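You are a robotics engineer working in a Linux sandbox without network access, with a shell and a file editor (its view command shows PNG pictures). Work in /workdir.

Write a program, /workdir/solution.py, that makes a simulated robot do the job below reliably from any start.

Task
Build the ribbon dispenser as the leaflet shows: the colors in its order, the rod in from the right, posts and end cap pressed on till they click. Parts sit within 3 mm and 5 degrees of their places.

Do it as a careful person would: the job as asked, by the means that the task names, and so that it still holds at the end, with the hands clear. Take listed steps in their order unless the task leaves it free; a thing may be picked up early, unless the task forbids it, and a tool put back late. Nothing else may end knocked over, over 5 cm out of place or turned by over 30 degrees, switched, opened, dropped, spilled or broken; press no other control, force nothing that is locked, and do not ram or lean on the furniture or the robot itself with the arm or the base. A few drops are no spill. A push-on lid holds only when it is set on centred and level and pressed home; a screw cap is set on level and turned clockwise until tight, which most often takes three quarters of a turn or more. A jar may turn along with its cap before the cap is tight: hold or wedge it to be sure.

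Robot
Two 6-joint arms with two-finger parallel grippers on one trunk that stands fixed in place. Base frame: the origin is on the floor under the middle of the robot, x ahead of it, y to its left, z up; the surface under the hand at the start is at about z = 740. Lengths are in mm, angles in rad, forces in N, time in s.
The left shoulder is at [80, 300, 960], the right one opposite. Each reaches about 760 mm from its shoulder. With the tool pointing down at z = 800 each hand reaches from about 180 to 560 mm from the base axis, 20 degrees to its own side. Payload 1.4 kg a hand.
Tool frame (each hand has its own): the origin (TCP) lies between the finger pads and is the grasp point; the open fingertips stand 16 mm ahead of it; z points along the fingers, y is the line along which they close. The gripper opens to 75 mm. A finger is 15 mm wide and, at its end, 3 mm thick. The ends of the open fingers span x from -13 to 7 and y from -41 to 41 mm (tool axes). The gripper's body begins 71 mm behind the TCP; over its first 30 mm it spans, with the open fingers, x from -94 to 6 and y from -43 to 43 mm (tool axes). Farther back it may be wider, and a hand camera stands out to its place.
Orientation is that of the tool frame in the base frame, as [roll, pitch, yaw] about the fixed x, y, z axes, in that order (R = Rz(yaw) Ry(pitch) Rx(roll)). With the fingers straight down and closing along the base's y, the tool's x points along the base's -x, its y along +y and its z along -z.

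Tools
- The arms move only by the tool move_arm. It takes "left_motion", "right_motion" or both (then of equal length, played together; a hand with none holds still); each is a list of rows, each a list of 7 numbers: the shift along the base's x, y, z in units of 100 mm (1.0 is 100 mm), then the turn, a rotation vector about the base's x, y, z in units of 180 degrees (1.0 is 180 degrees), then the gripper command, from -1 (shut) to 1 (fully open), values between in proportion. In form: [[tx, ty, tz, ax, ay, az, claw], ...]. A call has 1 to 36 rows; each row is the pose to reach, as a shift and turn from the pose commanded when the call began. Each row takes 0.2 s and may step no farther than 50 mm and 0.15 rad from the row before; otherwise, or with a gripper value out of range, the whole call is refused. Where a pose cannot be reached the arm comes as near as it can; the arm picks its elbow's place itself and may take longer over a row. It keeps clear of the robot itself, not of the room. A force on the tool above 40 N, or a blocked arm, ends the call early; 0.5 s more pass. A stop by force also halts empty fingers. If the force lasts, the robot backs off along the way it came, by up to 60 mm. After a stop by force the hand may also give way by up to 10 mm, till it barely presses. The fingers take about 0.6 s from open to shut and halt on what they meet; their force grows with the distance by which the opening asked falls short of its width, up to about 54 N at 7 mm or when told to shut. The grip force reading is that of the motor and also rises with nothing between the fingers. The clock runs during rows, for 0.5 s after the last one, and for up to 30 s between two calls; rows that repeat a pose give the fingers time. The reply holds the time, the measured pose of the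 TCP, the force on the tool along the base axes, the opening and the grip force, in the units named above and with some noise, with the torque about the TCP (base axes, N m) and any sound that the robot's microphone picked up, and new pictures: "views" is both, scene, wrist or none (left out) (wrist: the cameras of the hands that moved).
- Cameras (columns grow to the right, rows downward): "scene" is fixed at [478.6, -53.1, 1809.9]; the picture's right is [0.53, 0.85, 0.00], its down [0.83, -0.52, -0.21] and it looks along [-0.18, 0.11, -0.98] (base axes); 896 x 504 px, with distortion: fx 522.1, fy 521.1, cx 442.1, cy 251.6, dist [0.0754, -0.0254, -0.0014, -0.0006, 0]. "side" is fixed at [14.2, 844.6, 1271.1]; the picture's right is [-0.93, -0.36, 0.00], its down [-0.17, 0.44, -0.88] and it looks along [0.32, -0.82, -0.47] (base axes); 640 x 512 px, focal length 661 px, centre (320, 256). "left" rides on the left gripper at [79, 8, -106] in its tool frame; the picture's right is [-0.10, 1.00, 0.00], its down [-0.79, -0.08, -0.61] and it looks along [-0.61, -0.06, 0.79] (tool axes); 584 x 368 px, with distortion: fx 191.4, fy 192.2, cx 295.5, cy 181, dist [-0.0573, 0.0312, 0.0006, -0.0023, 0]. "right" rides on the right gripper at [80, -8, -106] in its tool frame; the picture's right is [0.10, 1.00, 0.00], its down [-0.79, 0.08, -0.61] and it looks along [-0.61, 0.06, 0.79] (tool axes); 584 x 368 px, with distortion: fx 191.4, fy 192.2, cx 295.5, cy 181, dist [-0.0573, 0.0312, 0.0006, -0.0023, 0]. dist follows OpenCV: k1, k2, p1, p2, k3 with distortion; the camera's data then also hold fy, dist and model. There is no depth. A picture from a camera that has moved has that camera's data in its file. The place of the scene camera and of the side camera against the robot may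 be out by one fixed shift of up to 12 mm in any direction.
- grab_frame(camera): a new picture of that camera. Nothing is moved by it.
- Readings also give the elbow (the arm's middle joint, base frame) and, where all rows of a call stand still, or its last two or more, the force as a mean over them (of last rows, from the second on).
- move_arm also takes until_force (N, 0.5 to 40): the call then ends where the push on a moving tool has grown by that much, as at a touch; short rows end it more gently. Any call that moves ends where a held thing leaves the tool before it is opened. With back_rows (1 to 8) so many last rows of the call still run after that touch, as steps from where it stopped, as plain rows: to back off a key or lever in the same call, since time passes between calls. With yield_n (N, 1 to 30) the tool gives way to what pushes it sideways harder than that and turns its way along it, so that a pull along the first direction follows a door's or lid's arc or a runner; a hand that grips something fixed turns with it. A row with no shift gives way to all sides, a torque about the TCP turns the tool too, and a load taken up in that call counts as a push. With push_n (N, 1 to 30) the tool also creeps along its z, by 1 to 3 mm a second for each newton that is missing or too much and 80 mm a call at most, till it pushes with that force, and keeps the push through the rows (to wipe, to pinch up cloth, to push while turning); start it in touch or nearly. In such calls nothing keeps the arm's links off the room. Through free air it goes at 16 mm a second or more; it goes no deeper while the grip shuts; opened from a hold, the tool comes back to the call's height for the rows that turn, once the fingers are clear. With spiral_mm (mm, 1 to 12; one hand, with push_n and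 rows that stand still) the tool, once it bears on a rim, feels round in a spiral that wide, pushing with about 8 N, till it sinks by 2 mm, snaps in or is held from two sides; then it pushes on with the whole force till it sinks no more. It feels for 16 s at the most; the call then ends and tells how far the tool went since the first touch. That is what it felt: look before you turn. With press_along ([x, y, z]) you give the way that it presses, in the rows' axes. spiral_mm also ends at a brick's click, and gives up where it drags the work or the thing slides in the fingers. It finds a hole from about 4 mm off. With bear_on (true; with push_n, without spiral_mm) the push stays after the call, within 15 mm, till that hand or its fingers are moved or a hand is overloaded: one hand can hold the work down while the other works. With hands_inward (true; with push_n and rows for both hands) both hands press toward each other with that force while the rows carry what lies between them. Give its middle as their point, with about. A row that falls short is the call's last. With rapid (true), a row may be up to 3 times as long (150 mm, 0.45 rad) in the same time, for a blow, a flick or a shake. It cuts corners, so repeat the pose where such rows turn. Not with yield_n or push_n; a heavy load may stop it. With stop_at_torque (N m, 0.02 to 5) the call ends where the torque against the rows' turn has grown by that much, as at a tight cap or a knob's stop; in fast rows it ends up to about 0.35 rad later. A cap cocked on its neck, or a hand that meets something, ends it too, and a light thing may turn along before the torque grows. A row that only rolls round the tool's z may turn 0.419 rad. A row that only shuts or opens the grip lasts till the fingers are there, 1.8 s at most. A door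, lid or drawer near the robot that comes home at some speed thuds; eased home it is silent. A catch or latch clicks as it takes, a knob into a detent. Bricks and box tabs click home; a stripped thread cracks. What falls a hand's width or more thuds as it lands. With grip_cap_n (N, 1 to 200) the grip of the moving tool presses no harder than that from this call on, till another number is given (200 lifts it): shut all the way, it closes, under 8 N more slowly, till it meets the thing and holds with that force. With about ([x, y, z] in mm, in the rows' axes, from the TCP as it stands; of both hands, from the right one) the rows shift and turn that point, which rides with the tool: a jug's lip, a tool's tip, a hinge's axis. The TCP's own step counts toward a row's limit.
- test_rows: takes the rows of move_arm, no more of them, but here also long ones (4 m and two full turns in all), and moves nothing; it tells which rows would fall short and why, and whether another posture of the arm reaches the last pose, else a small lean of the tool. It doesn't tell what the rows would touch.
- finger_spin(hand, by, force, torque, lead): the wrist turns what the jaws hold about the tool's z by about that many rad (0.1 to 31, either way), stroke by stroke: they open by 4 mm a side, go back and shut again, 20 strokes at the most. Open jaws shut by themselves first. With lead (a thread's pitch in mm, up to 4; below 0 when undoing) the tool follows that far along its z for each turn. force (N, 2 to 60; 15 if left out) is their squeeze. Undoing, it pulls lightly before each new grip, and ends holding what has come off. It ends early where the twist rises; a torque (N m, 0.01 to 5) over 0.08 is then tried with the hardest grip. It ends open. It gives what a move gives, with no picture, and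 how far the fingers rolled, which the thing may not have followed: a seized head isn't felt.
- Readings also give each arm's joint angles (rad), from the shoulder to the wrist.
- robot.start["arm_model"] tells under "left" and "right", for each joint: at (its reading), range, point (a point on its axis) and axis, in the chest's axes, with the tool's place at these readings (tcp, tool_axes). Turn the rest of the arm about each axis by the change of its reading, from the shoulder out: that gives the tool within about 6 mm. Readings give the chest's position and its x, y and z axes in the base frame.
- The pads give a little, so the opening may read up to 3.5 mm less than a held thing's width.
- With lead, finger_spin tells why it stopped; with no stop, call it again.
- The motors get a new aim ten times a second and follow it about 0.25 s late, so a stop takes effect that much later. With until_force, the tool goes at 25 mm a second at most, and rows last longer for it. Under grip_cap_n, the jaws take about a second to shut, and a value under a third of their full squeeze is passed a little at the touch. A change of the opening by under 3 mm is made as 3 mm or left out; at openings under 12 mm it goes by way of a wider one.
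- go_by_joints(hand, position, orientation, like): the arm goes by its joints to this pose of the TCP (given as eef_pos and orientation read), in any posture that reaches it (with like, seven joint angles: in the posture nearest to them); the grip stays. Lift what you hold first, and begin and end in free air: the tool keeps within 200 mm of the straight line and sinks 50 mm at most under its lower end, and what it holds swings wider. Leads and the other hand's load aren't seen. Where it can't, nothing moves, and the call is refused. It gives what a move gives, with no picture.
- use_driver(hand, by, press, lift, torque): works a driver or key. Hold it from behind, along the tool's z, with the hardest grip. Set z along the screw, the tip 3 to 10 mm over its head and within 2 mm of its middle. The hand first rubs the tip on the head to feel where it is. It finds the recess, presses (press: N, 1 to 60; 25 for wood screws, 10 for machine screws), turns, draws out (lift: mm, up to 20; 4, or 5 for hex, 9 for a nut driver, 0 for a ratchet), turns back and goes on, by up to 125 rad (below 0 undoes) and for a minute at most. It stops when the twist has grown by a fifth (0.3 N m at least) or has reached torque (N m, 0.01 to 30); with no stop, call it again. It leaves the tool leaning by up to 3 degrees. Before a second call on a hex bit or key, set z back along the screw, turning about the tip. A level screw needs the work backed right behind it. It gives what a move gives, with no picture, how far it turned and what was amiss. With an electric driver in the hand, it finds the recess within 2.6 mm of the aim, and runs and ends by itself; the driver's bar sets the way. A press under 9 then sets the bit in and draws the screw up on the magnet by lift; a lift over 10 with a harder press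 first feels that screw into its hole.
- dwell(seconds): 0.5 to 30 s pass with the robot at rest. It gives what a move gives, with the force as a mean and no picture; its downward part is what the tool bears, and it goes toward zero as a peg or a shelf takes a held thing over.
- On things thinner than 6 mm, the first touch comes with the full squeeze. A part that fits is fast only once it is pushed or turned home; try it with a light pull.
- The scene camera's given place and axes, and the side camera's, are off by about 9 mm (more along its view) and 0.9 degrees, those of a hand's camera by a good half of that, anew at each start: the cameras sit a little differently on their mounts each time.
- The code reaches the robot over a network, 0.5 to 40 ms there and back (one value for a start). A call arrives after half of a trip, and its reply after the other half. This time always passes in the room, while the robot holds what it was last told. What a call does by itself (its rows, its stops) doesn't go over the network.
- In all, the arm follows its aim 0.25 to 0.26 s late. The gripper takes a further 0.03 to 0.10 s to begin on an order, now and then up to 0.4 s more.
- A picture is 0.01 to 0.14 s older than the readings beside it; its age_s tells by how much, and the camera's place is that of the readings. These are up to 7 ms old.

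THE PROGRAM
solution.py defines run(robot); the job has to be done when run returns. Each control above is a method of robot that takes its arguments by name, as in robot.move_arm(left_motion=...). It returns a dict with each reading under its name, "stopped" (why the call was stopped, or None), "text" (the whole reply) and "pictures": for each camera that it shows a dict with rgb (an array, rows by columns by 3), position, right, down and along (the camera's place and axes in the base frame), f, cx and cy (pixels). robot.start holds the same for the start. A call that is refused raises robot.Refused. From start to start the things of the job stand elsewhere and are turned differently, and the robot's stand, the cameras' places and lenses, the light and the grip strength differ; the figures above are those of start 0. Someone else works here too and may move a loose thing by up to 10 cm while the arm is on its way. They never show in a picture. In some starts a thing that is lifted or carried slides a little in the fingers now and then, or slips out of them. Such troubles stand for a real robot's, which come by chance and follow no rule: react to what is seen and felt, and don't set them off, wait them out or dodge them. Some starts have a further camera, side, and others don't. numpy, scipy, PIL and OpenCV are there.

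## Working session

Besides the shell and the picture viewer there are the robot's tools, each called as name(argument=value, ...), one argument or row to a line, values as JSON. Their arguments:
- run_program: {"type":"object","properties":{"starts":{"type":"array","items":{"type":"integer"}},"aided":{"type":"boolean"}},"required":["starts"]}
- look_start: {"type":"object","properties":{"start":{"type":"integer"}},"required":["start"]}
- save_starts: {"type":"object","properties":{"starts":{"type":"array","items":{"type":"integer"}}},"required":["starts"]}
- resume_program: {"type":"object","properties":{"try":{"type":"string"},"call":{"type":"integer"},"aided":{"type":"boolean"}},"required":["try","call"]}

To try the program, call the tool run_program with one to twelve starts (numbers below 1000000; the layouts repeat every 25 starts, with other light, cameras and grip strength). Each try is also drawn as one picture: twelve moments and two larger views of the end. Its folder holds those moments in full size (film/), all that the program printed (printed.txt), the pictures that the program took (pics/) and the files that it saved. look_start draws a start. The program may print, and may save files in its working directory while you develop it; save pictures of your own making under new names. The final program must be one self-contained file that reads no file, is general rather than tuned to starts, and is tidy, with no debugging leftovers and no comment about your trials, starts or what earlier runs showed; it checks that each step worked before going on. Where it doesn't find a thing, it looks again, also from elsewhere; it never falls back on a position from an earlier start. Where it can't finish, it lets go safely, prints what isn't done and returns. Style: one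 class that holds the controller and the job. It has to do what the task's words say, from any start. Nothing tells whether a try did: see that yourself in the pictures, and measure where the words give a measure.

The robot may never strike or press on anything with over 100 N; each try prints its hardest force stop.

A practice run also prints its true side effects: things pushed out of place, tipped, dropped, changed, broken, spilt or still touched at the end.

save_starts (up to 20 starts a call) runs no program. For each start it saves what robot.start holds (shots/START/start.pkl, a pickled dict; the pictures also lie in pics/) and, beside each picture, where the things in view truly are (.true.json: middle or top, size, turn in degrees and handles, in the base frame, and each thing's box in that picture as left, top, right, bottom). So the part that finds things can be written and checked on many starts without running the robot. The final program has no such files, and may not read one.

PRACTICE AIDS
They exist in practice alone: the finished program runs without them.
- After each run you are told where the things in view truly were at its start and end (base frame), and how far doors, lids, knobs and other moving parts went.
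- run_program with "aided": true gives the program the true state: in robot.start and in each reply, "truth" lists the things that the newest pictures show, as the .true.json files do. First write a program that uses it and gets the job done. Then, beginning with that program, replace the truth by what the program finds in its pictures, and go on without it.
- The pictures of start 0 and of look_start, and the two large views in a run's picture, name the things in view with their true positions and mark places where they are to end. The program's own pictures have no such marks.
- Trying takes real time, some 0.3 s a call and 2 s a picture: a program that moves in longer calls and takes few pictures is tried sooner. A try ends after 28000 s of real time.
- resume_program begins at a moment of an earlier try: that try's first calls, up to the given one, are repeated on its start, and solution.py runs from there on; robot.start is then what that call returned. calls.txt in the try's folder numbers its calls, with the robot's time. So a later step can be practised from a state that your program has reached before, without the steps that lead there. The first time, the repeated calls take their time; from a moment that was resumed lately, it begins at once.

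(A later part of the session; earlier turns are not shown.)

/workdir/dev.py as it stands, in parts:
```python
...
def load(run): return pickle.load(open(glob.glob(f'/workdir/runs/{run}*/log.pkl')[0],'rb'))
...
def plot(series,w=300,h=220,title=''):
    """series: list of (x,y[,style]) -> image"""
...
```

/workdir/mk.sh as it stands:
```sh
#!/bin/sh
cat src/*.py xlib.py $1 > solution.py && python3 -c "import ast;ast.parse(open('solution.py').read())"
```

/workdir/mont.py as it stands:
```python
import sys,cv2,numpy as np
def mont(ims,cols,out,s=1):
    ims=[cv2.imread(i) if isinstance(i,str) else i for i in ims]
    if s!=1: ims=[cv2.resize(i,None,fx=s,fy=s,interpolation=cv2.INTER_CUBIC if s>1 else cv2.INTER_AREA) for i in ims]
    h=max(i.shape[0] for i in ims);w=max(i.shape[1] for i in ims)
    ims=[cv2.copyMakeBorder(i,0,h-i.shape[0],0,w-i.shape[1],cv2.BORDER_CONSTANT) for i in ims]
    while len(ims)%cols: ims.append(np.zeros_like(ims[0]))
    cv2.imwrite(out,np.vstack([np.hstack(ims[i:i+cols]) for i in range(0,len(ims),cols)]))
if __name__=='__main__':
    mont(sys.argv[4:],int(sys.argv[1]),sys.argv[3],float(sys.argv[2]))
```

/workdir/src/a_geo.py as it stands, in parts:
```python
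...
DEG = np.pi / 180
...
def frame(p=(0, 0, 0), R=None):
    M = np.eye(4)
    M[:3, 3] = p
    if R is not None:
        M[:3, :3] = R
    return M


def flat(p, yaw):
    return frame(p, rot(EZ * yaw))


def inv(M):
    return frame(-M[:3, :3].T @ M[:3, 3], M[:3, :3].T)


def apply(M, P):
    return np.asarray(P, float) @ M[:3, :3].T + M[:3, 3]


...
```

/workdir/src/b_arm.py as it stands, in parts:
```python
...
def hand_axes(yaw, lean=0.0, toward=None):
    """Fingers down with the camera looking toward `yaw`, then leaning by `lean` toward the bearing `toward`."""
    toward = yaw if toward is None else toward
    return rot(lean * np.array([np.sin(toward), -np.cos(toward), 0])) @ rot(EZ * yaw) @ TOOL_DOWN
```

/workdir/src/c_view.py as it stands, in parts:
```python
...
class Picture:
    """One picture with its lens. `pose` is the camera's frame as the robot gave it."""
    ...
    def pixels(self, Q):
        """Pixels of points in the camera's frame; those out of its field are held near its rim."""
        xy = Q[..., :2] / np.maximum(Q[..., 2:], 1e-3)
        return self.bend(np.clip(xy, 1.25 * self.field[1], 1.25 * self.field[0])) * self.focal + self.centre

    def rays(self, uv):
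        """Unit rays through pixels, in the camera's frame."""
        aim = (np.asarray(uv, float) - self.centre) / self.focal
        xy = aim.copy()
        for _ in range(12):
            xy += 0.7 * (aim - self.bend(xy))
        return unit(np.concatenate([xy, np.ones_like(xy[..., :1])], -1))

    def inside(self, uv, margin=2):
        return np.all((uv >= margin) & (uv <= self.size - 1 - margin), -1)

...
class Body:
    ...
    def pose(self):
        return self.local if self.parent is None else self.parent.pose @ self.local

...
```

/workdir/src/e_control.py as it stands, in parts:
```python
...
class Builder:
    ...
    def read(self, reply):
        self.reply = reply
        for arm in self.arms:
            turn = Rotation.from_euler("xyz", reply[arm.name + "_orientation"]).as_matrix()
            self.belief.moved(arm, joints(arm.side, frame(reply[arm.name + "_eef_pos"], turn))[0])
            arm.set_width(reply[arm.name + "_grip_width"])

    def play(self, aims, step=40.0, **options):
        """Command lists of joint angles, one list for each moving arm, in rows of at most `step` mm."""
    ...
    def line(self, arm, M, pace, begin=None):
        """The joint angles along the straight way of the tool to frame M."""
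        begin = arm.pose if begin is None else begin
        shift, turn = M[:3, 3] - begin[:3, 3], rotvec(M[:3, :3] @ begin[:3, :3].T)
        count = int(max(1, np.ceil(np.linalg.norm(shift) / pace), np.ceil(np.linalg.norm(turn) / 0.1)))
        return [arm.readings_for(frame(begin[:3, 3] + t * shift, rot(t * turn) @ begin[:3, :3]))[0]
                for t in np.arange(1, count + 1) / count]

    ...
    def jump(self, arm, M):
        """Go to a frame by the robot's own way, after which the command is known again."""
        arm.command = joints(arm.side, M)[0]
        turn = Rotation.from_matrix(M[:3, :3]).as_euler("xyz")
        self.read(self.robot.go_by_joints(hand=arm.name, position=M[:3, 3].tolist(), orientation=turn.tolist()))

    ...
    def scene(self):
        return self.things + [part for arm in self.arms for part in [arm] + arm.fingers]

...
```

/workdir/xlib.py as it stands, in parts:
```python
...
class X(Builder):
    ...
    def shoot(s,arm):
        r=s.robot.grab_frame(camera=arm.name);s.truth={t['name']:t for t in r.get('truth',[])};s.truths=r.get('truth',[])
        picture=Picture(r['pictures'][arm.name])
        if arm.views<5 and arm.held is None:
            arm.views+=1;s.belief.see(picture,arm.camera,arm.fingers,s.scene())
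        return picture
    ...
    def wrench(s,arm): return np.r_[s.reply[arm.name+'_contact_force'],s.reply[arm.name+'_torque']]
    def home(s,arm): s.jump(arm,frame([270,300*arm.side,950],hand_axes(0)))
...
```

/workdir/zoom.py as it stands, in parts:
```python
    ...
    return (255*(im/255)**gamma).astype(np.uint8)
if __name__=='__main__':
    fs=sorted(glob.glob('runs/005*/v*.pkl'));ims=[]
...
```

run_program(
  starts=[23],
  aided=true,
)

```text
start 23: the program ran to its end; ended at 157 s after 132 calls; force stops 0; side effects: none; picture: runs/010_start23/film.png
truly, at the start (base frame, mm): dispenser base middle [401.0, 89.0, 758.0], turned -100.0 degrees; white divider middle [235.0, 471.0, 779.0], turned -79.0 degrees; white divider middle [243.0, 426.0, 779.0], turned -79.0 degrees; white divider middle [252.0, 380.0, 779.0], turned -79.0 degrees; white divider middle [261.0, 335.0, 779.0], turned -79.0 degrees; white divider middle [269.0, 290.0, 779.0], turned -79.0 degrees; pink ribbon spool middle [372.0, 371.0, 776.0], turned 11.0 degrees; green ribbon spool middle [384.0, 308.0, 776.0], turned 11.0 degrees; yellow ribbon spool middle [348.0, 496.0, 776.0], turned 11.0 degrees; purple ribbon spool middle [360.0, 433.0, 776.0], turned 11.0 degrees; spool rod middle [434.0, -232.0, 764.0], turned -156.0 degrees; dark guide bar middle [374.0, -257.0, 760.0], turned -66.0 degrees; rod end cap middle [334.0, -356.0, 759.0], turned 24.0 degrees; brass guide post middle [241.0, -189.0, 756.0], turned -20.0 degrees; brass guide post middle [240.0, -244.0, 756.0], turned 167.0 degrees; rod board middle [369.0, -259.0, 752.0], turned -66.0 degrees
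truly, at the end (base frame, mm): dispenser base middle [392.0, 73.0, 758.0], turned -93.0 degrees; white divider middle [235.0, 471.0, 779.0], turned -79.0 degrees; white divider middle [243.0, 426.0, 779.0], turned -79.0 degrees; white divider middle [252.0, 380.0, 779.0], turned -79.0 degrees; white divider middle [261.0, 335.0, 779.0], turned -79.0 degrees; white divider middle [413.0, 72.0, 785.0], turned -93.0 degrees; pink ribbon spool middle [372.0, 371.0, 776.0], turned 11.0 degrees; green ribbon spool middle [384.0, 308.0, 776.0], turned 11.0 degrees; yellow ribbon spool middle [348.0, 496.0, 776.0], turned 11.0 degrees; purple ribbon spool middle [360.0, 433.0, 776.0], turned 11.0 degrees; spool rod middle [434.0, -232.0, 764.0], turned -156.0 degrees; dark guide bar middle [374.0, -257.0, 760.0], turned -66.0 degrees; rod end cap middle [334.0, -356.0, 759.0], turned 24.0 degrees; brass guide post middle [241.0, -189.0, 756.0], turned -20.0 degrees; brass guide post middle [240.0, -244.0, 756.0], turned 167.0 degrees; rod board middle [369.0, -259.0, 752.0], turned -66.0 degrees
```

```bash
cd /workdir; grep -v "^left_\|^right_\|^chest\|see .* \(in\|out\) " runs/010_start23/log.txt | cut -c1-250 | tail -n +7
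```

```text
  see 7 b base:0.9
pre [ -1.3   -0.39 -10.73  -0.12   0.04   0.06]
  see 8 b base:0.8
at [ 0.52 -0.18  0.92 -0.15 -0.09 -0.09]
  see 9 b base:0.8
width 35.0 50.6
  see 10 b base:0.8
(array([-0.58,  0.76,  1.59,  0.62,  0.06, -0.51]), np.float64(0.9165793685218261))
turned [-3.24 29.98  1.15 -5.9  -0.15  1.76] [-0.1   5.9   2.4   0.07  0.02 -0.28] 35.6
  see 11 t base:0.8
[-32.01   2.78   0.01  -0.04  -0.4   -2.96] [('dispenser', [393.0, 75.0, 758.0], -93.0, 0)]
  see 12 t base:0.8 rb:0.9 sb:0.9 green:0.6 rod:0.8
[-33.35   2.78  -0.    -0.     0.    -2.95]
  see 13 d base:0.9 sb:0.9 d0:0.8 d1:0.9 d2:0.9 d3:0.9 d4:0.8 yellow:0.8 purple:0.7 pink:0.8 green:0.8
at [ 0.99  0.69  0.46 -0.1   0.44  0.13]
  see 14 d base:0.9 sb:0.9 d0:0.6 d1:0.8 d2:0.9 d3:0.9 d4:0.8 yellow:0.7 purple:0.8 pink:0.8 green:0.7
width 5.3 51.3
  see 15 held base:0.9 rb:0.8 sb:0.8 d0:0.8 d1:0.9 d2:0.9 d3:0.9 d4:0.7 yellow:0.7 purple:0.7 pink:0.8 green:0.5
in hand [   0.21    0.4    21.48 -119.53  119.22   15.55]
  see 16 held base:0.9 d4:0.8
  see 17 obs base:0.6 d4:0.8
[-0.61  2.33 25.18  1.07 -0.17 -0.07] [0.28 0.34 0.43 0.01 0.   0.  ]
  see 18 held base:0.9 d4:0.8
[-0.6  -1.13  4.65  0.33  0.09 -0.2 ]
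  see 19 obs base:0.6 d4:0.7
[-0.59 -1.16  4.65  0.46  0.09 -0.2 ] [0.23 0.27 0.33 0.01 0.   0.  ]
(0, 0) [-0.68 -0.69  3.24] [ 0.45  0.2  -0.27] [ 0.31  0.35 -5.28] [ 0.16 -0.06 -0.03] [ 0.6  0.1 -0.6]
    [ 0.28  0.21 -5.31]
(0, 0) [1.27 0.91 5.39] [1.24 0.47 0.21] [-0.37 -0.19 -6.43] [-0.21  0.2   0.09] [0.3 0.4 0.2]
    [-0.19 -0.21 -6.49]
(1, 0) [2.03 1.94 6.55] [ 0.59 -0.01 -0.84] [ 0.43 -0.46 -8.03] [-0.23  0.18  0.04] [-0.4  1.2  0.7]
    [ 1.26 -0.44 -8.02]
(-1, 0) [-0.33 -0.44  5.87] [-1.4   0.52 -1.18] [-0.95  0.25 -7.38] [ 0.07 -0.04  0.08] [ 0.5 -1.  -0.3]
    [-0.87 -0.15 -7.27]
(0, 1) [1.34 2.12 5.48] [-0.47 -0.11 -3.1 ] [-0.38  0.05 -9.  ] [-0.18  0.08 -0.11] [-0.4  0.4 -0.6]
    [-0.26 -0.11 -9.07]
(0, -1) [-0.39 -0.32  5.2 ] [ 0.71 -1.33 -0.96] [ 0.42 -1.06 -1.56] [ 0.04 -0.05 -0.05] [-0.7  0.5  1.8]
    [ 0.58 -0.65 -1.56]
(2, 0) [2.74 1.49 6.45] [ 1.22 -0.84 -1.15] [  0.61  -0.63 -10.23] [-0.17  0.33  0.23] [ 0.8 -0.6  0.7]
    [  0.55  -0.33 -10.14]
(-2, 0) [-1.39  2.21  6.04] [-1.38  1.03 -1.02] [-1.02  1.13 -1.53] [ 0.25 -0.29  0.01] [-1.7  0.2  4.5]
    [-0.88  0.92 -1.56]
(0, 2) [0.4  2.57 3.56] [-0.27  0.83 -0.95] [-0.48  0.58 -1.64] [-0.32  0.18  0.01] [-1.5  0.9  4.1]
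    [-0.35  0.74 -1.67]
(0, -2) [-1.11 -2.83  4.86] [ 0.61 -3.25 -0.38] [ 0.31 -2.62 -0.57] [ 0.14 -0.08 -0.1 ] [-0.7  0.5  5.4]
    [ 0.85 -2.57 -0.29]
(3, 0) [ 1.45 -0.67  2.44] [ 1.29 -0.92 -0.62] [ 0.96 -0.83 -8.53] [-0.01  0.2   0.1 ] [0.  0.2 0.4]
    [ 1.34 -0.61 -8.47]
(0, 3) [0.75 4.12 4.92] [0.11 3.27 2.09] [0.12 3.35 1.61] [ 0.19 -0.11 -0.12] [0.1 0.5 8.5]
    [0.53 3.99 1.13]
(0, 0) [-0.07  1.24  4.17] [0.53 1.49 1.79] [0.8  1.45 1.38] [ 0.57 -0.29 -0.07] [-0.7  0.9  5.4]
    [1.18 2.19 0.62]
(0, 0) [1.65 1.22 6.75] [-0.19 -1.1  -2.43] [-0.7  -0.8  -9.41] [-0.23  0.29  0.06] [-0.2 -0.3 -0.1]
    [ -0.46  -0.57 -10.14]
time_s: 154.5
left joints allow a turn about the tool's z of: [0.524, -1.571]
the left tool went since the first touch: [0.7, -0.5, -0.3]
[  1.27   0.74 -11.85]
    [  1.65   0.92 -11.83] [  1.45   0.18 -11.84   1.36  -0.38   0.15]
[400.17  75.97 843.49]
  see 49 end base:0.6 d4:0.7
[[ 1.    0.   -0.01  0.09]
 [-0.    1.   -0.02 20.17]
 [ 0.01  0.02  1.   45.09]
 [ 0.    0.    0.    1.  ]] [('dispenser', [392.0, 73.0, 758.0], -93.0, 0), ('white div', [235.0, 471.0, 779.0], -79.0, 0), ('white div', [243.0, 426.0, 779.0], -79.0, 0), ('white div', [252.0, 380.0, 779.0], -79.0, 0), ('white div', [261.0, 335.0, 7
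```

```bash
cd /workdir
cat x1.py | head -60; ls runs; head -c 3000 runs/005*/log.txt
```

```text
def main(x):
    L,R=x.arms;W=x.W;base=W['base']
    for a in x.arms: x.home(a);x.see(a,'home')
    for a in x.arms:
        for yaw,lean in((0,15),(-50*a.side,25)):
            x.over(a,frame(base.place+[20,40*a.side,110],hand_axes(yaw*DEG,lean*DEG)));x.see(a,'cal')
        if a is L:
            M=frame(base.place+[0,0,80],hand_axes(0,15*DEG));x.over(a,M)
            q=a.readings_for(M)[0];d=a.readings_for(shifted(M,[0,0,12]))[0]-q;d=np.where(d>0,1,-1)*np.maximum(abs(d),.015)
            for n in(1,3,6):
                for k in range(6):
                    aims=x.lead(a,[q+d,q+d]+list(np.linspace(q+d,q,n+1)[1:]));x.play({a:aims+aims[-1:]});say('rep',n,(a.q-q)*1000,x.err(a,M)[:3])
            for c in(base.place+[0,0,55],):
                for yaw in(-60,0,60):
                    x.over(a,frame(c,hand_axes(yaw*DEG,25*DEG)));x.see(a,'close')
        x.over(a,frame([330,200*a.side,900],hand_axes(0)));x.home(a)
    for k in('p0','p1','cap'):
        b=W[k]
        for yaw in(-50,50):
            x.over(R,frame(b.place+[25*np.cos(yaw*DEG),25*np.sin(yaw*DEG),36],hand_axes(yaw*DEG,10*DEG)));x.see(R,k)
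    x.over(R,frame([330,-200,900],hand_axes(0)));x.home(R)
    # touch and stiffness
    a=L;p=apply(base.pose,[0,-48,26]);x.grip(a,0);M=frame(p+[0,0,16+8],hand_axes(0,0));x.over(a,shifted(M,[0,0,15]));x.see(a,'touch');x.glide(a,M)
    D=[]
    def rec(t):
        D.append((a.q.copy(),a.command.copy(),x.wrench(a)));say(t,(a.place-p).round(2),'lag',(a.command-a.q)*1000,'F',x.wrench(a))
    l0=a.command-a.q
    def cmd(d,r=(0,0,0)):
        T=shifted(M,d);T[:3,:3]=rot(r)@T[:3,:3];x.play({a:[a.readings_for(T)[0]+l0]*4});rec(str(d)+str(r))
    for z in(2,4,6,8,10,12,15,18,22,26):
        cmd([0,0,-z])
        if abs(x.wrench(a)[2])>18:break
    x.see(a,'pressed')
    for d in([3,0],[-3,0],[0,3],[0,-3],[0,6],[0,-6]): cmd(d+[-z])
    for r in([.03,0,0],[-.03,0,0],[0,.03,0],[0,-.03,0]): cmd([0,0,-z],r)
    cmd([0,0,10]);pickle.dump(D,open('stiff.pkl','wb'))
    # turn the base
    x.grip(a,48);x.over(a,shifted(M,[0,0,60]));x.see(a,'b')
    byaw=yaw_of(base.pose);turn=wrap(-np.pi/2-byaw);say('turn',turn/DEG)
    yaws=[wrap(byaw+s*np.pi/2) for s in(1,-1)];yaw=min(yaws,key=lambda y:abs(wrap(y+turn/2+.7)))
    G=lambda:frame(apply(base.pose,[21,1,26+16+1.]),hand_axes(yaw))
    x.over(a,shifted(G(),[0,0,15]));x.see(a,'b');x.glide(a,G(),5);say('at',x.err(a,G()));x.see(a,'b');x.grip(a,0);say('width',a.width,x.reply['left_grip_force']);x.see(a,'b')
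    rel=inv(base.pose)@a.pose;x.belief.put(base,base.pose,sigma(1,1),a);a.held=base
    goal=flat([380,20,TABLE],-np.pi/2)
    x.glide(a,goal@rel,10,False);say('turned',x.err(a,goal@rel),x.wrench(a),a.width);x.see(a,'t');say(d6(gap(goal,base.pose)))
    x.grip(a,48);a.held=None;x.belief.put(base,flat([*base.place[:2],TABLE],yaw_of(base.pose)),sigma((3,3,.1),(.03,.03,2)));x.glide(a,shifted(a.pose,[0,0,60]));x.see(a,'t');say(d6(gap(goal,base.pose)))
    x.over(a,frame([330,200,900],hand_axes(0)));x.home(a)
003_start0
004_start0
004_start10
004_start12
004_start2
004_start3
004_start8
005_start2
006_start0
007_start0
008_start23
009_start23
010_start23
  see 1 home base:0.9 rb:0.8 sb:0.8 d0:0.8 d1:0.9 d2:0.9 d3:0.9 d4:0.9 yellow:0.8 purple:0.8 pink:0.8 green:0.8 rod:0.8 bar:0.9 p0:0.9 p1:0.3
  see 2 home base:0.9 rb:0.8 sb:0.9 d4:1.0 purple:0.6 pink:0.8 green:0.7 rod:0.8 bar:0.9 cap:0.9 p0:0.9 p1:0.1
  see 3 cal base:0.9 rb:0.9 sb:0.9 purple:0.6 pink:0.7 green:0.7 rod:0.8 bar:0.8 p0:1.0
  see 4 cal base:0.8 rb:0.9 rod:0.8 bar:0.7 cap:0.9 p0:0.9 p1:0.3
rep 1 [ 0.6   3.99  5.17 -3.87  0.98  1.75] [1.34 1.22 2.85]
rep 1 [ 2.01 -3.6  -7.04  0.78 -2.95 -3.07] [-2.54 -1.61 -2.66]
rep 1 [  3.27   4.78 -13.     2.63  -0.15   0.37] [-2.6  -1.25 -0.46]
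rep 1 [ 3.48  3.49 -4.    4.44 -0.46  1.83] [-0.04  0.76  0.68]
rep 1 [  4.62   6.23 -21.69   9.62  -3.47   2.61] [-3.31 -1.85 -1.8 ]
rep 1 [-0.08  5.01 -0.4  -5.29  1.92  4.07] [0.01 0.02 2.24]
rep 3 [ 1.52  5.52  5.11 -1.69 -5.66  6.75] [2.76 1.14 3.23]
rep 3 [  1.47   7.   -10.47   8.15  -2.81   6.49] [ 0.14 -0.05  0.64]
rep 3 [ 0.6   2.14 -1.4   7.81 -3.01  4.03] [1.75 1.1  0.47]
rep 3 [ 2.58  0.35  3.5  -1.3  -1.94  2.13] [1.05 0.87 1.05]
rep 3 [-1.02  2.28 -3.42  5.15 -0.36  1.34] [0.89 0.06 0.21]
rep 3 [-1.23  0.33  2.29  0.19 -1.58  0.34] [1.51 0.11 0.62]
rep 6 [ 0.81  1.32 -4.83  7.91 -7.45  4.83] [ 1.35 -0.37 -0.67]
rep 6 [ 0.82 -0.73  6.26 -2.12 -4.15  6.05] [2.1  0.59 0.98]
rep 6 [ 1.75  2.94  0.88  4.68 -6.05  5.1 ] [2.45 0.65 1.16]
rep 6 [-0.69  0.6  -2.3   4.72 -1.29 -1.1 ] [ 0.91 -0.18 -0.28]
rep 6 [ 1.56  8.19 -5.55  6.72 -5.09  3.81] [2.01 0.17 2.01]
rep 6 [-0.1   0.64  0.39  2.99 -0.34  1.26] [1.3  0.43 0.35]
  see 5 close base:0.8 rb:0.8 rod:0.8 bar:0.9
  see 6 close base:0.9 rb:0.9 sb:0.9 green:0.6 rod:0.6 bar:0.8 p0:0.9
  see 7 close base:0.8 sb:0.9 d3:0.6 d4:0.8 green:0.9
  see 8 cal base:0.8 rb:0.9 sb:0.9 pink:0.8 green:0.7 rod:0.8 bar:0.8 p0:0.9
  see 9 cal base:0.8 rb:0.9 sb:0.8 d0:0.7 d2:0.7 d3:0.6 d4:0.6 pink:0.4 green:0.6
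  see 10 p0 base:0.9 rb:0.9 rod:0.7 bar:0.9 cap:0.9 p0:0.9 p1:0.2
  see 11 p0 base:0.8 rb:0.9 sb:0.8 d0:0.5 d4:0.9 rod:0.8 bar:0.9 p0:0.9 p1:0.1
  see 12 p1 base:0.9 rb:0.9 rod:0.7 bar:0.9 cap:0.9 p0:0.8 p1:0.2
  see 13 p1 base:0.8 rb:0.8 sb:0.8 d0:0.9 d4:0.6 rod:0.7 bar:0.9 cap:0.6 p0:0.9 p1:0.1
  see 14 cap rb:0.8 rod:0.7 bar:0.9 cap:0.9 p1:0.2
  see 15 cap base:0.8 rb:0.9 sb:0.7 d0:0.8 d4:0.6 rod:0.7 bar:0.9 cap:0.8 p1:0.1
Traceback (most recent call last):
  File "solution.py", line 851, in run
    try: x.setup();main(x)
                   ~~~~^^^
  File "solution.py", line 875, in main
    a=L;p=apply(base.pose,[0,-48,26]);x.grip(a,0);M=frame(p+[0,0,16+8],hand_axes(0,0));x.over(a,shifted(M,[0,0,15]));x.see(a,'touch');x.glide(a,M)
                                                                                       ~~~~~~^^^^^^^^^^^^^^^^^^^^^^^
  File "solution.py", line 843, in over
    assert arm.readings_for(M)[1]>0,('reach',M,arm.readings_for(M))
           ^^^^^^^^^^^^^^^^^^^^^^^^
AssertionError: ('reach', array([[ -1.  ,   0.  ,   0.  , 397.79],
       [  0.  ,   1.  ,   0.  , -67.98],
       [  0. 
```

```bash
cd /workdir && cat > x5.py <<'E'
def main(x):
    L,R=x.arms;a=L;x.home(a);x.home(R)
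    M=frame([400,80,900],hand_axes(0,15*DEG));x.jump(a,M);q0=a.command.copy();D={}
    def go(tag,path):
        x.play({a:path});D.setdefault(tag,[]).append((a.command-q0,a.q-q0,x.wrench(a),x.reply['time_s']))
    for k in range(6): go('hold',[q0]*2)
    one=np.ones(6)
    for k in list(range(1,21))+list(range(19,-21,-1))+list(range(-19,1)): go('stair',[q0+one*k*.002])
    rng=np.random.default_rng(1)
    for rep in range(8):
        for n,per in((8,1),(16,1),(16,2)):
            go('away',[q0+rng.uniform(-.03,.03,6)]*2)
            amp=np.array([.012,.025,.02,.015,.015,.012])*(2 if per==1 else 1.2)
            go(f'dith{n}_{per}',[q0+amp*(1-k/n)*(-1)**(k//per) for k in range(n)]+[q0])
    for rep in range(8):
        go('away',[q0-.04*one]*2);go('slow',[q0-one*.001*k for k in range(20,-1,-1)])
        go('away',[q0-.04*one]*2);go('fast',[q0])
    pickle.dump(D,open('D.pkl','wb'))
E
./mk.sh x5.py
```

```text
(no output)
```

run_program(
  starts=[23],
  aided=true,
)

```text
start 23: the program ran to its end; ended at 269 s after 177 calls; force stops 0; side effects: none; picture: runs/011_start23/film.png
truly, at the start (base frame, mm): dispenser base middle [401.0, 89.0, 758.0], turned -100.0 degrees; white divider middle [235.0, 471.0, 779.0], turned -79.0 degrees; white divider middle [243.0, 426.0, 779.0], turned -79.0 degrees; white divider middle [252.0, 380.0, 779.0], turned -79.0 degrees; white divider middle [261.0, 335.0, 779.0], turned -79.0 degrees; white divider middle [269.0, 290.0, 779.0], turned -79.0 degrees; pink ribbon spool middle [372.0, 371.0, 776.0], turned 11.0 degrees; green ribbon spool middle [384.0, 308.0, 776.0], turned 11.0 degrees; yellow ribbon spool middle [348.0, 496.0, 776.0], turned 11.0 degrees; purple ribbon spool middle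 [360.0, 433.0, 776.0], turned 11.0 degrees; spool rod middle [434.0, -232.0, 764.0], turned -156.0 degrees; dark guide bar middle [374.0, -257.0, 760.0], turned -66.0 degrees; rod end cap middle [334.0, -356.0, 759.0], turned 24.0 degrees; brass guide post middle [241.0, -189.0, 756.0], turned -20.0 degrees; brass guide post middle [240.0, -244.0, 756.0], turned 167.0 degrees; rod board middle [369.0, -259.0, 752.0], turned -66.0 degrees
truly, at the end (base frame, mm): dispenser base middle [401.0, 89.0, 758.0], turned -100.0 degrees; white divider middle [235.0, 471.0, 779.0], turned -79.0 degrees; white divider middle [243.0, 426.0, 779.0], turned -79.0 degrees; white divider middle [252.0, 380.0, 779.0], turned -79.0 degrees; white divider middle [261.0, 335.0, 779.0], turned -79.0 degrees; white divider middle [269.0, 290.0, 779.0], turned -79.0 degrees; pink ribbon spool middle [372.0, 371.0, 776.0], turned 11.0 degrees; green ribbon spool middle [384.0, 308.0, 776.0], turned 11.0 degrees; yellow ribbon spool middle [348.0, 496.0, 776.0], turned 11.0 degrees; purple ribbon spool middle [360.0, 433.0, 776.0], turned 11.0 degrees; spool rod middle [434.0, -232.0, 764.0], turned -156.0 degrees; dark guide bar middle [374.0, -257.0, 760.0], turned -66.0 degrees; rod end cap middle [334.0, -356.0, 759.0], turned 24.0 degrees; brass guide post middle [241.0, -189.0, 756.0], turned -20.0 degrees; brass guide post middle [240.0, -244.0, 756.0], turned 167.0 degrees; rod board middle [369.0, -259.0, 752.0], turned -66.0 degrees
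```

```bash
cd /workdir; cat runs/011_start23/log.txt | head; cat > t10.py <<'E'
from dev import *
D=pickle.load(open('runs/011_start23/D.pkl','rb'))
np.set_printoptions(precision=1)
for k,v in D.items():
    c=np.array([e[0] for e in v])*1000;q=np.array([e[1] for e in v])*1000
    if k not in('stair','away'):
        print(k,'mean',(c-q).mean(0),'sd',(c-q).std(0))
        if k in('hold',):print(c-q)
v=D['stair'];c=np.array([e[0] for e in v])*1000;q=np.array([e[1] for e in v])*1000
mont([plot([(c[:,j],q[:,j]),(c[:,j],c[:,j])],400,330,f'joint {j}') for j in range(6)],3,'tmp/a.png')
E
rm -f tmp/a.png; python3 t10.py
```

```text
hold mean [  2.6  10.1 -12.3   9.1   5.   -5.8] sd [0. 0. 0. 0. 0. 0.]
[[  2.6  10.1 -12.3   9.1   5.   -5.8]
 [  2.6  10.1 -12.3   9.1   5.   -5.8]
 [  2.6  10.1 -12.3   9.1   5.   -5.8]
 [  2.6  10.1 -12.3   9.1   5.   -5.8]
 [  2.6  10.1 -12.3   9.1   5.   -5.8]
 [  2.6  10.1 -12.3   9.1   5.   -5.8]]
dith8_1 mean [-0.3 -2.7 -1.3  0.  -0.2  0.6] sd [1.9 2.3 2.6 2.6 2.2 2.1]
dith16_1 mean [ 0.5  0.5  0.1  0.5  1.4 -1.4] sd [1.1 3.8 4.5 2.2 1.5 1.3]
dith16_2 mean [ 0.8 -2.3 -0.6 -0.1 -1.1 -0.3] sd [1.  3.6 2.1 2.8 0.4 2.5]
slow mean [2.8 8.1 1.1 0.9 3.4 2.7] sd [0.9 2.4 3.1 3.8 1.4 1.8]
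fast mean [3.7 9.9 5.4 3.4 5.4 5.7] sd [1.8 2.9 3.8 2.3 2.1 2. ]
```

View /workdir/tmp/a.png

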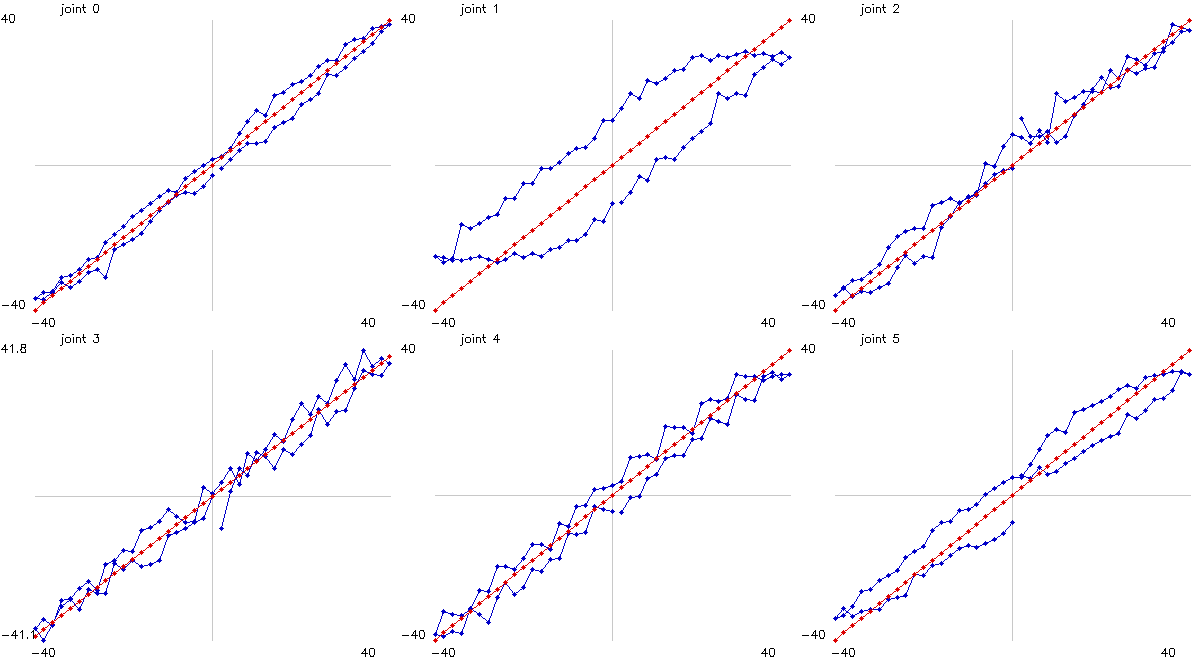

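```bash
cd /workdir
ls shots/0 shots/0/pics; rm -f tmp/a.png; python3 - <<'E'
from mont import *
import glob
a=cv2.imread(glob.glob('shots/0/pics/*side.png')[0]);b=cv2.imread(glob.glob('shots/0/pics/*scene.png')[0])
c=cv2.imread(glob.glob('shots/16/pics/*scene.png')[0]);d=cv2.imread(glob.glob('shots/17/pics/*scene.png')[0])
mont([a,b,c,d],2,'tmp/a.png')
E
```

```text
shots/0:
pics
start.pkl

shots/0/pics:
000_left.json
000_left.png
000_left.true.json
000_right.json
000_right.png
000_right.true.json
000_scene.json
000_scene.png
000_scene.true.json
000_side.json
000_side.png
000_side.true.json
```

View /workdir/tmp/a.png

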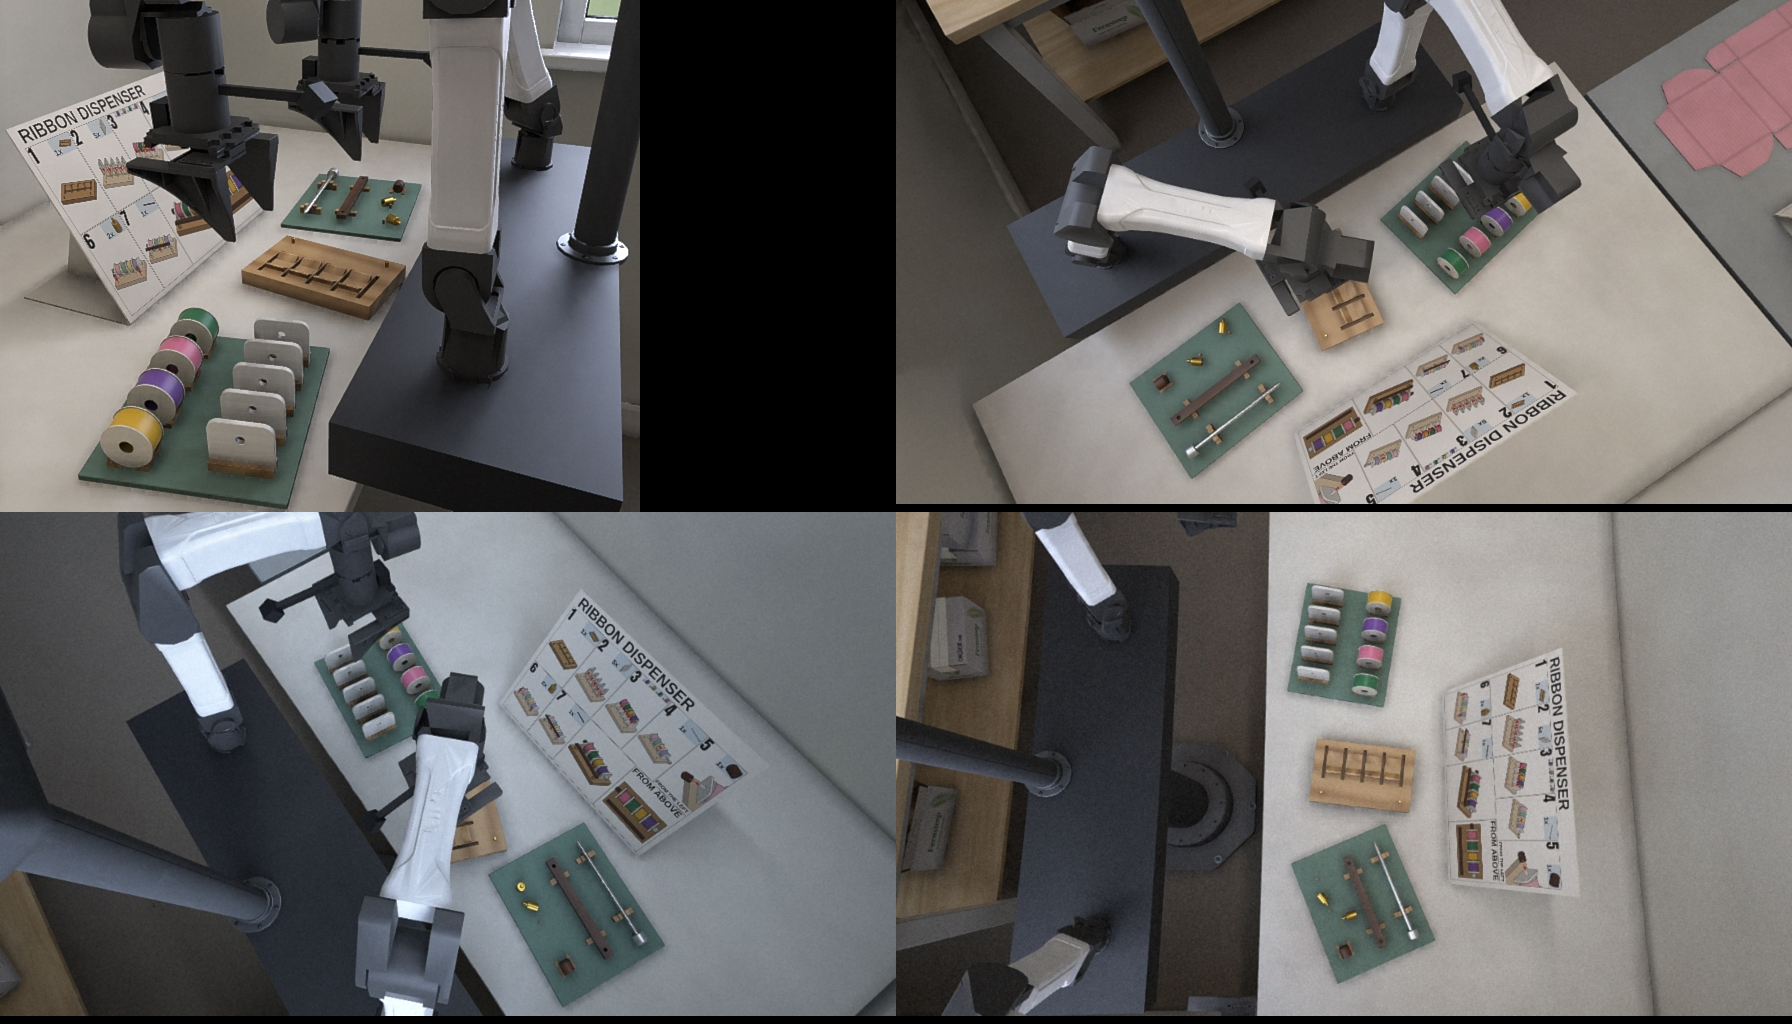

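```bash
cd /workdir && cat > t11.py <<'E'
from dev import *
def start(n): return pickle.load(open(f'shots/{n}/start.pkl','rb'))
def ortho(p,z=740,res=4,X=(100,900),Y=(-600,700)):
    x,y=np.meshgrid(np.arange(X[1],X[0],-res),np.arange(Y[1],Y[0],-res),indexing='ij')
    uv=p.pixels(apply(inv(p.pose),np.stack([x,y,0*x+z],-1)))
    return (p.read(uv)*p.inside(uv)[...,None]).astype(np.uint8)[...,::-1].copy()
if __name__=='__main__':
    ims=[]
    for n in range(25):
        im=ortho(Picture(start(n)['pictures']['scene']),res=3.6);cv2.putText(im,str(n),(3,16),0,.6,(0,255,255),2)
        for x in(200,400,600): cv2.line(im,(0,int((900-x)/3.6)),(8,int((900-x)/3.6)),(0,0,255))
        ims.append(im)
    mont(ims,5,'tmp/a.png')
E
rm -f tmp/a.png; python3 t11.py
```

```text
(no output)
```

View /workdir/tmp/a.png

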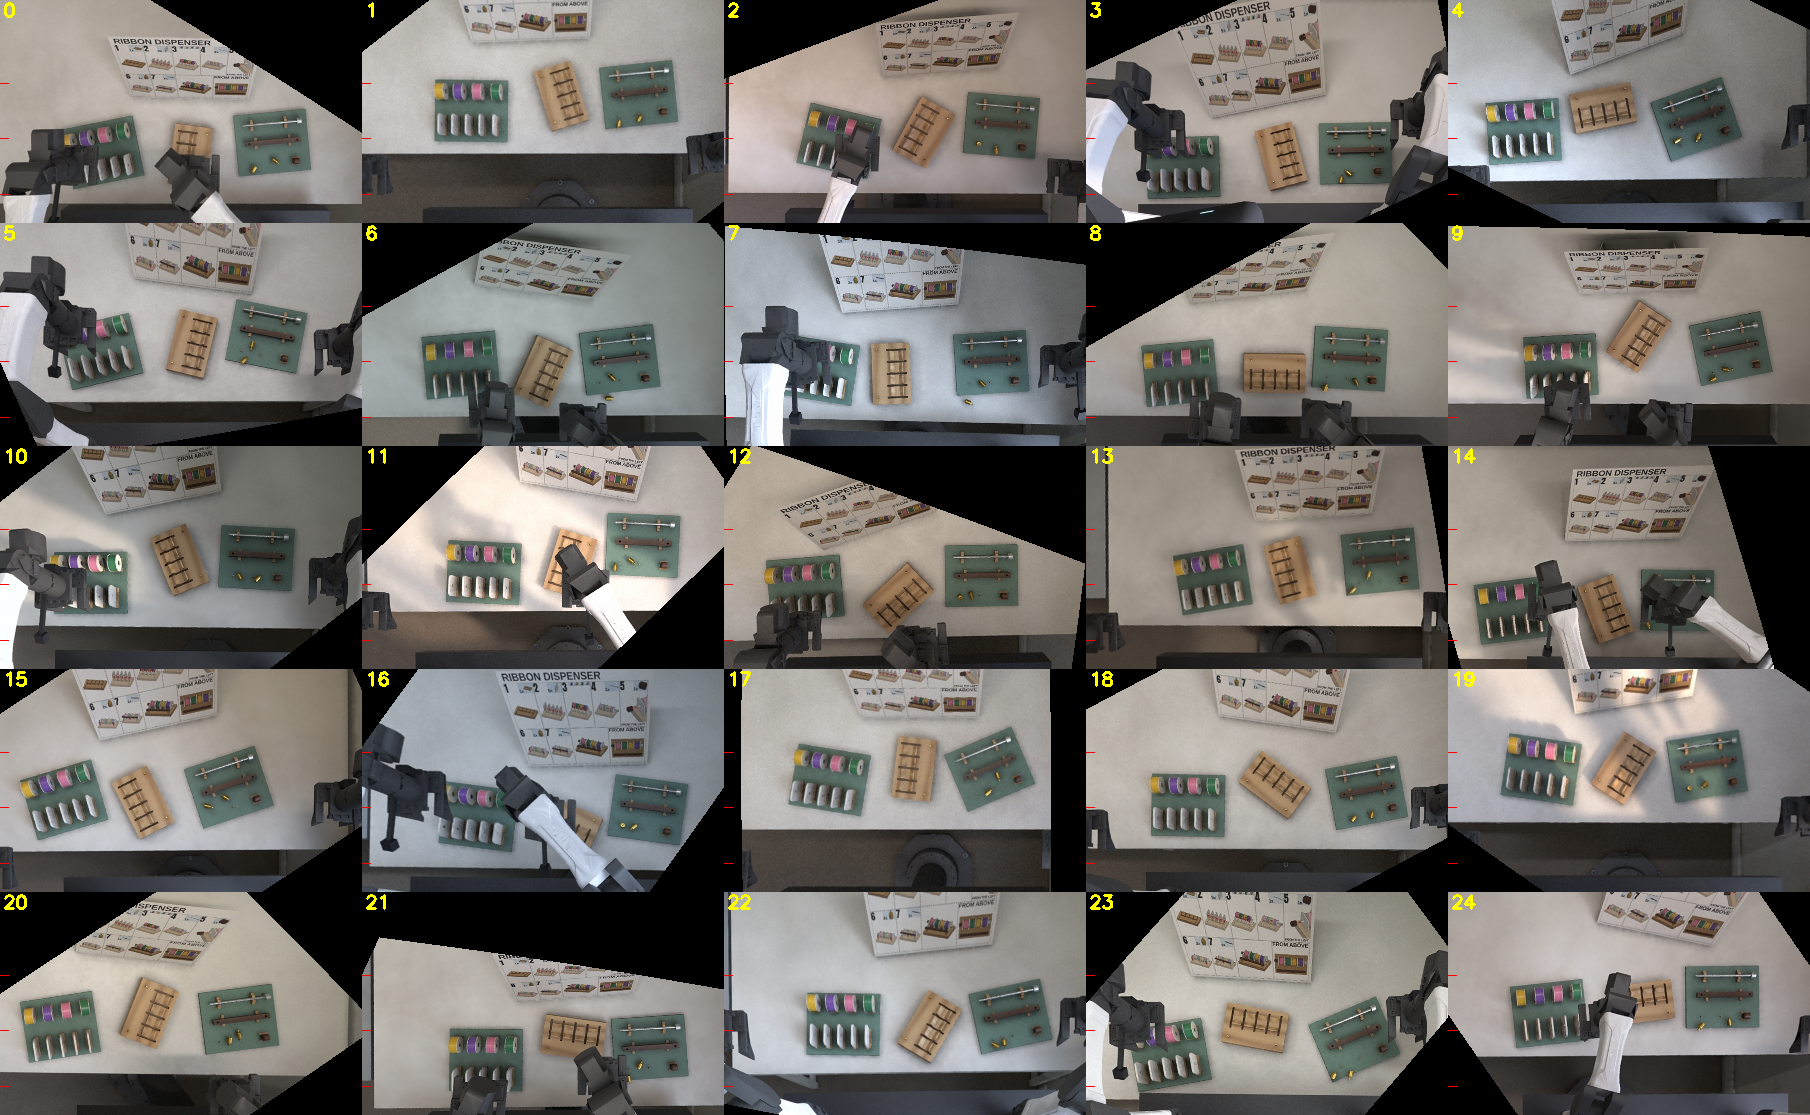

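```bash
cd /workdir && cat > t12.py <<'E'
from t11 import *
s=start(0);sc=Picture(s['pictures']['scene']);sd=Picture(s['pictures']['side'])
def ray(p,uv): return p.pose[:3,3],p.pose[:3,:3]@p.rays(np.array(uv,float))
def onz(p,uv,z=740):
    o,d=ray(p,uv);return o+d*(z-o[2])/d[2]
def tri(*rs):
    A=sum(np.eye(3)-np.outer(d,d) for o,d in rs);b=sum((np.eye(3)-np.outer(d,d))@o for o,d in rs);return np.linalg.solve(A,b)
bl=onz(sc,(582,322));br=onz(sc,(399,428));print(bl,br,np.linalg.norm(bl-br),onz(sd,(130,323)))
tl=tri(ray(sc,(680,393)),ray(sd,(5,128)));b2=tri(ray(sc,(582,322)),ray(sd,(130,323)));print(tl,b2,np.linalg.norm(tl-b2),np.degrees(np.arctan2((tl-b2)[2],np.hypot(*(tl-b2)[:2]))))
# platform corners
print(tri(ray(sc,(1463-896,92)),ray(sd,(330,421))),onz(sd,(330,421),850),onz(sc,(1063-896,322),850),onz(sc,(1463-896,92),850))
for n,(a,b) in {16:((500,708-512),(638,857-512)),17:((1443-896,692-512),(1448-896,884-512))}.items():
    p=Picture(start(n)['pictures']['scene']);A,B=onz(p,a),onz(p,b);print(n,A,B,np.linalg.norm(A-B))
E
python3 t12.py
```

```text
[557.68 232.69 740.  ] [ 537.09 -186.84  740.  ] 420.02845774364357 [549.94 211.97 740.  ]
[ 694.05  219.4  1011.9 ] [549.74 225.22 749.04] 299.9257636630739 61.2122165109789
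[165.59 430.29 869.23] [172.8  410.44 850.  ] [ 152.93 -430.11  850.  ] [159.24 440.18 850.  ]
16 [546.15  88.28 740.  ] [ 561.29 -326.94  740.  ] 415.4983578297318
17 [726.6  207.62 740.  ] [ 725.6  -218.28  740.  ] 425.9055611396592
```

```bash
cd /workdir && cat > t13.py <<'E'
from t11 import *
def sheet(u,v,tilt): return np.stack([u,v*np.cos(tilt*DEG),v*np.sin(tilt*DEG)],-1)
def rect(p,M,tilt=60,res=1,pad=15):
    u,v=np.meshgrid(np.arange(-210-pad,210+pad,res),np.arange(297+pad,-pad,-res))
    uv=p.pixels(apply(inv(p.pose)@M,sheet(u,v,tilt)));return (p.read(uv)*p.inside(uv)[...,None]).astype(np.uint8)[...,::-1].copy()
if __name__=='__main__':
    ims=[]
    for n,A,B in((17,(726.6,207.6),(725.6,-218.3)),(16,(546.15,88.28),(561.29,-326.94)),(0,(557.68,232.69),(537.09,-186.84))):
        A,B=np.array(A),np.array(B);M=flat([*(A+B)/2,740],np.arctan2(*(B-A)[::-1]))
        im=rect(Picture(start(n)['pictures']['scene']),M,res=.5);cv2.rectangle(im,(30,30),(870,624),(0,0,255));ims.append(im)
    ims.append(rect(Picture(start(0)['pictures']['right']),M,res=.5))
    mont(ims,2,'tmp/a.png')
E
rm -f tmp/a.png; python3 t13.py
```

```text
(no output)
```

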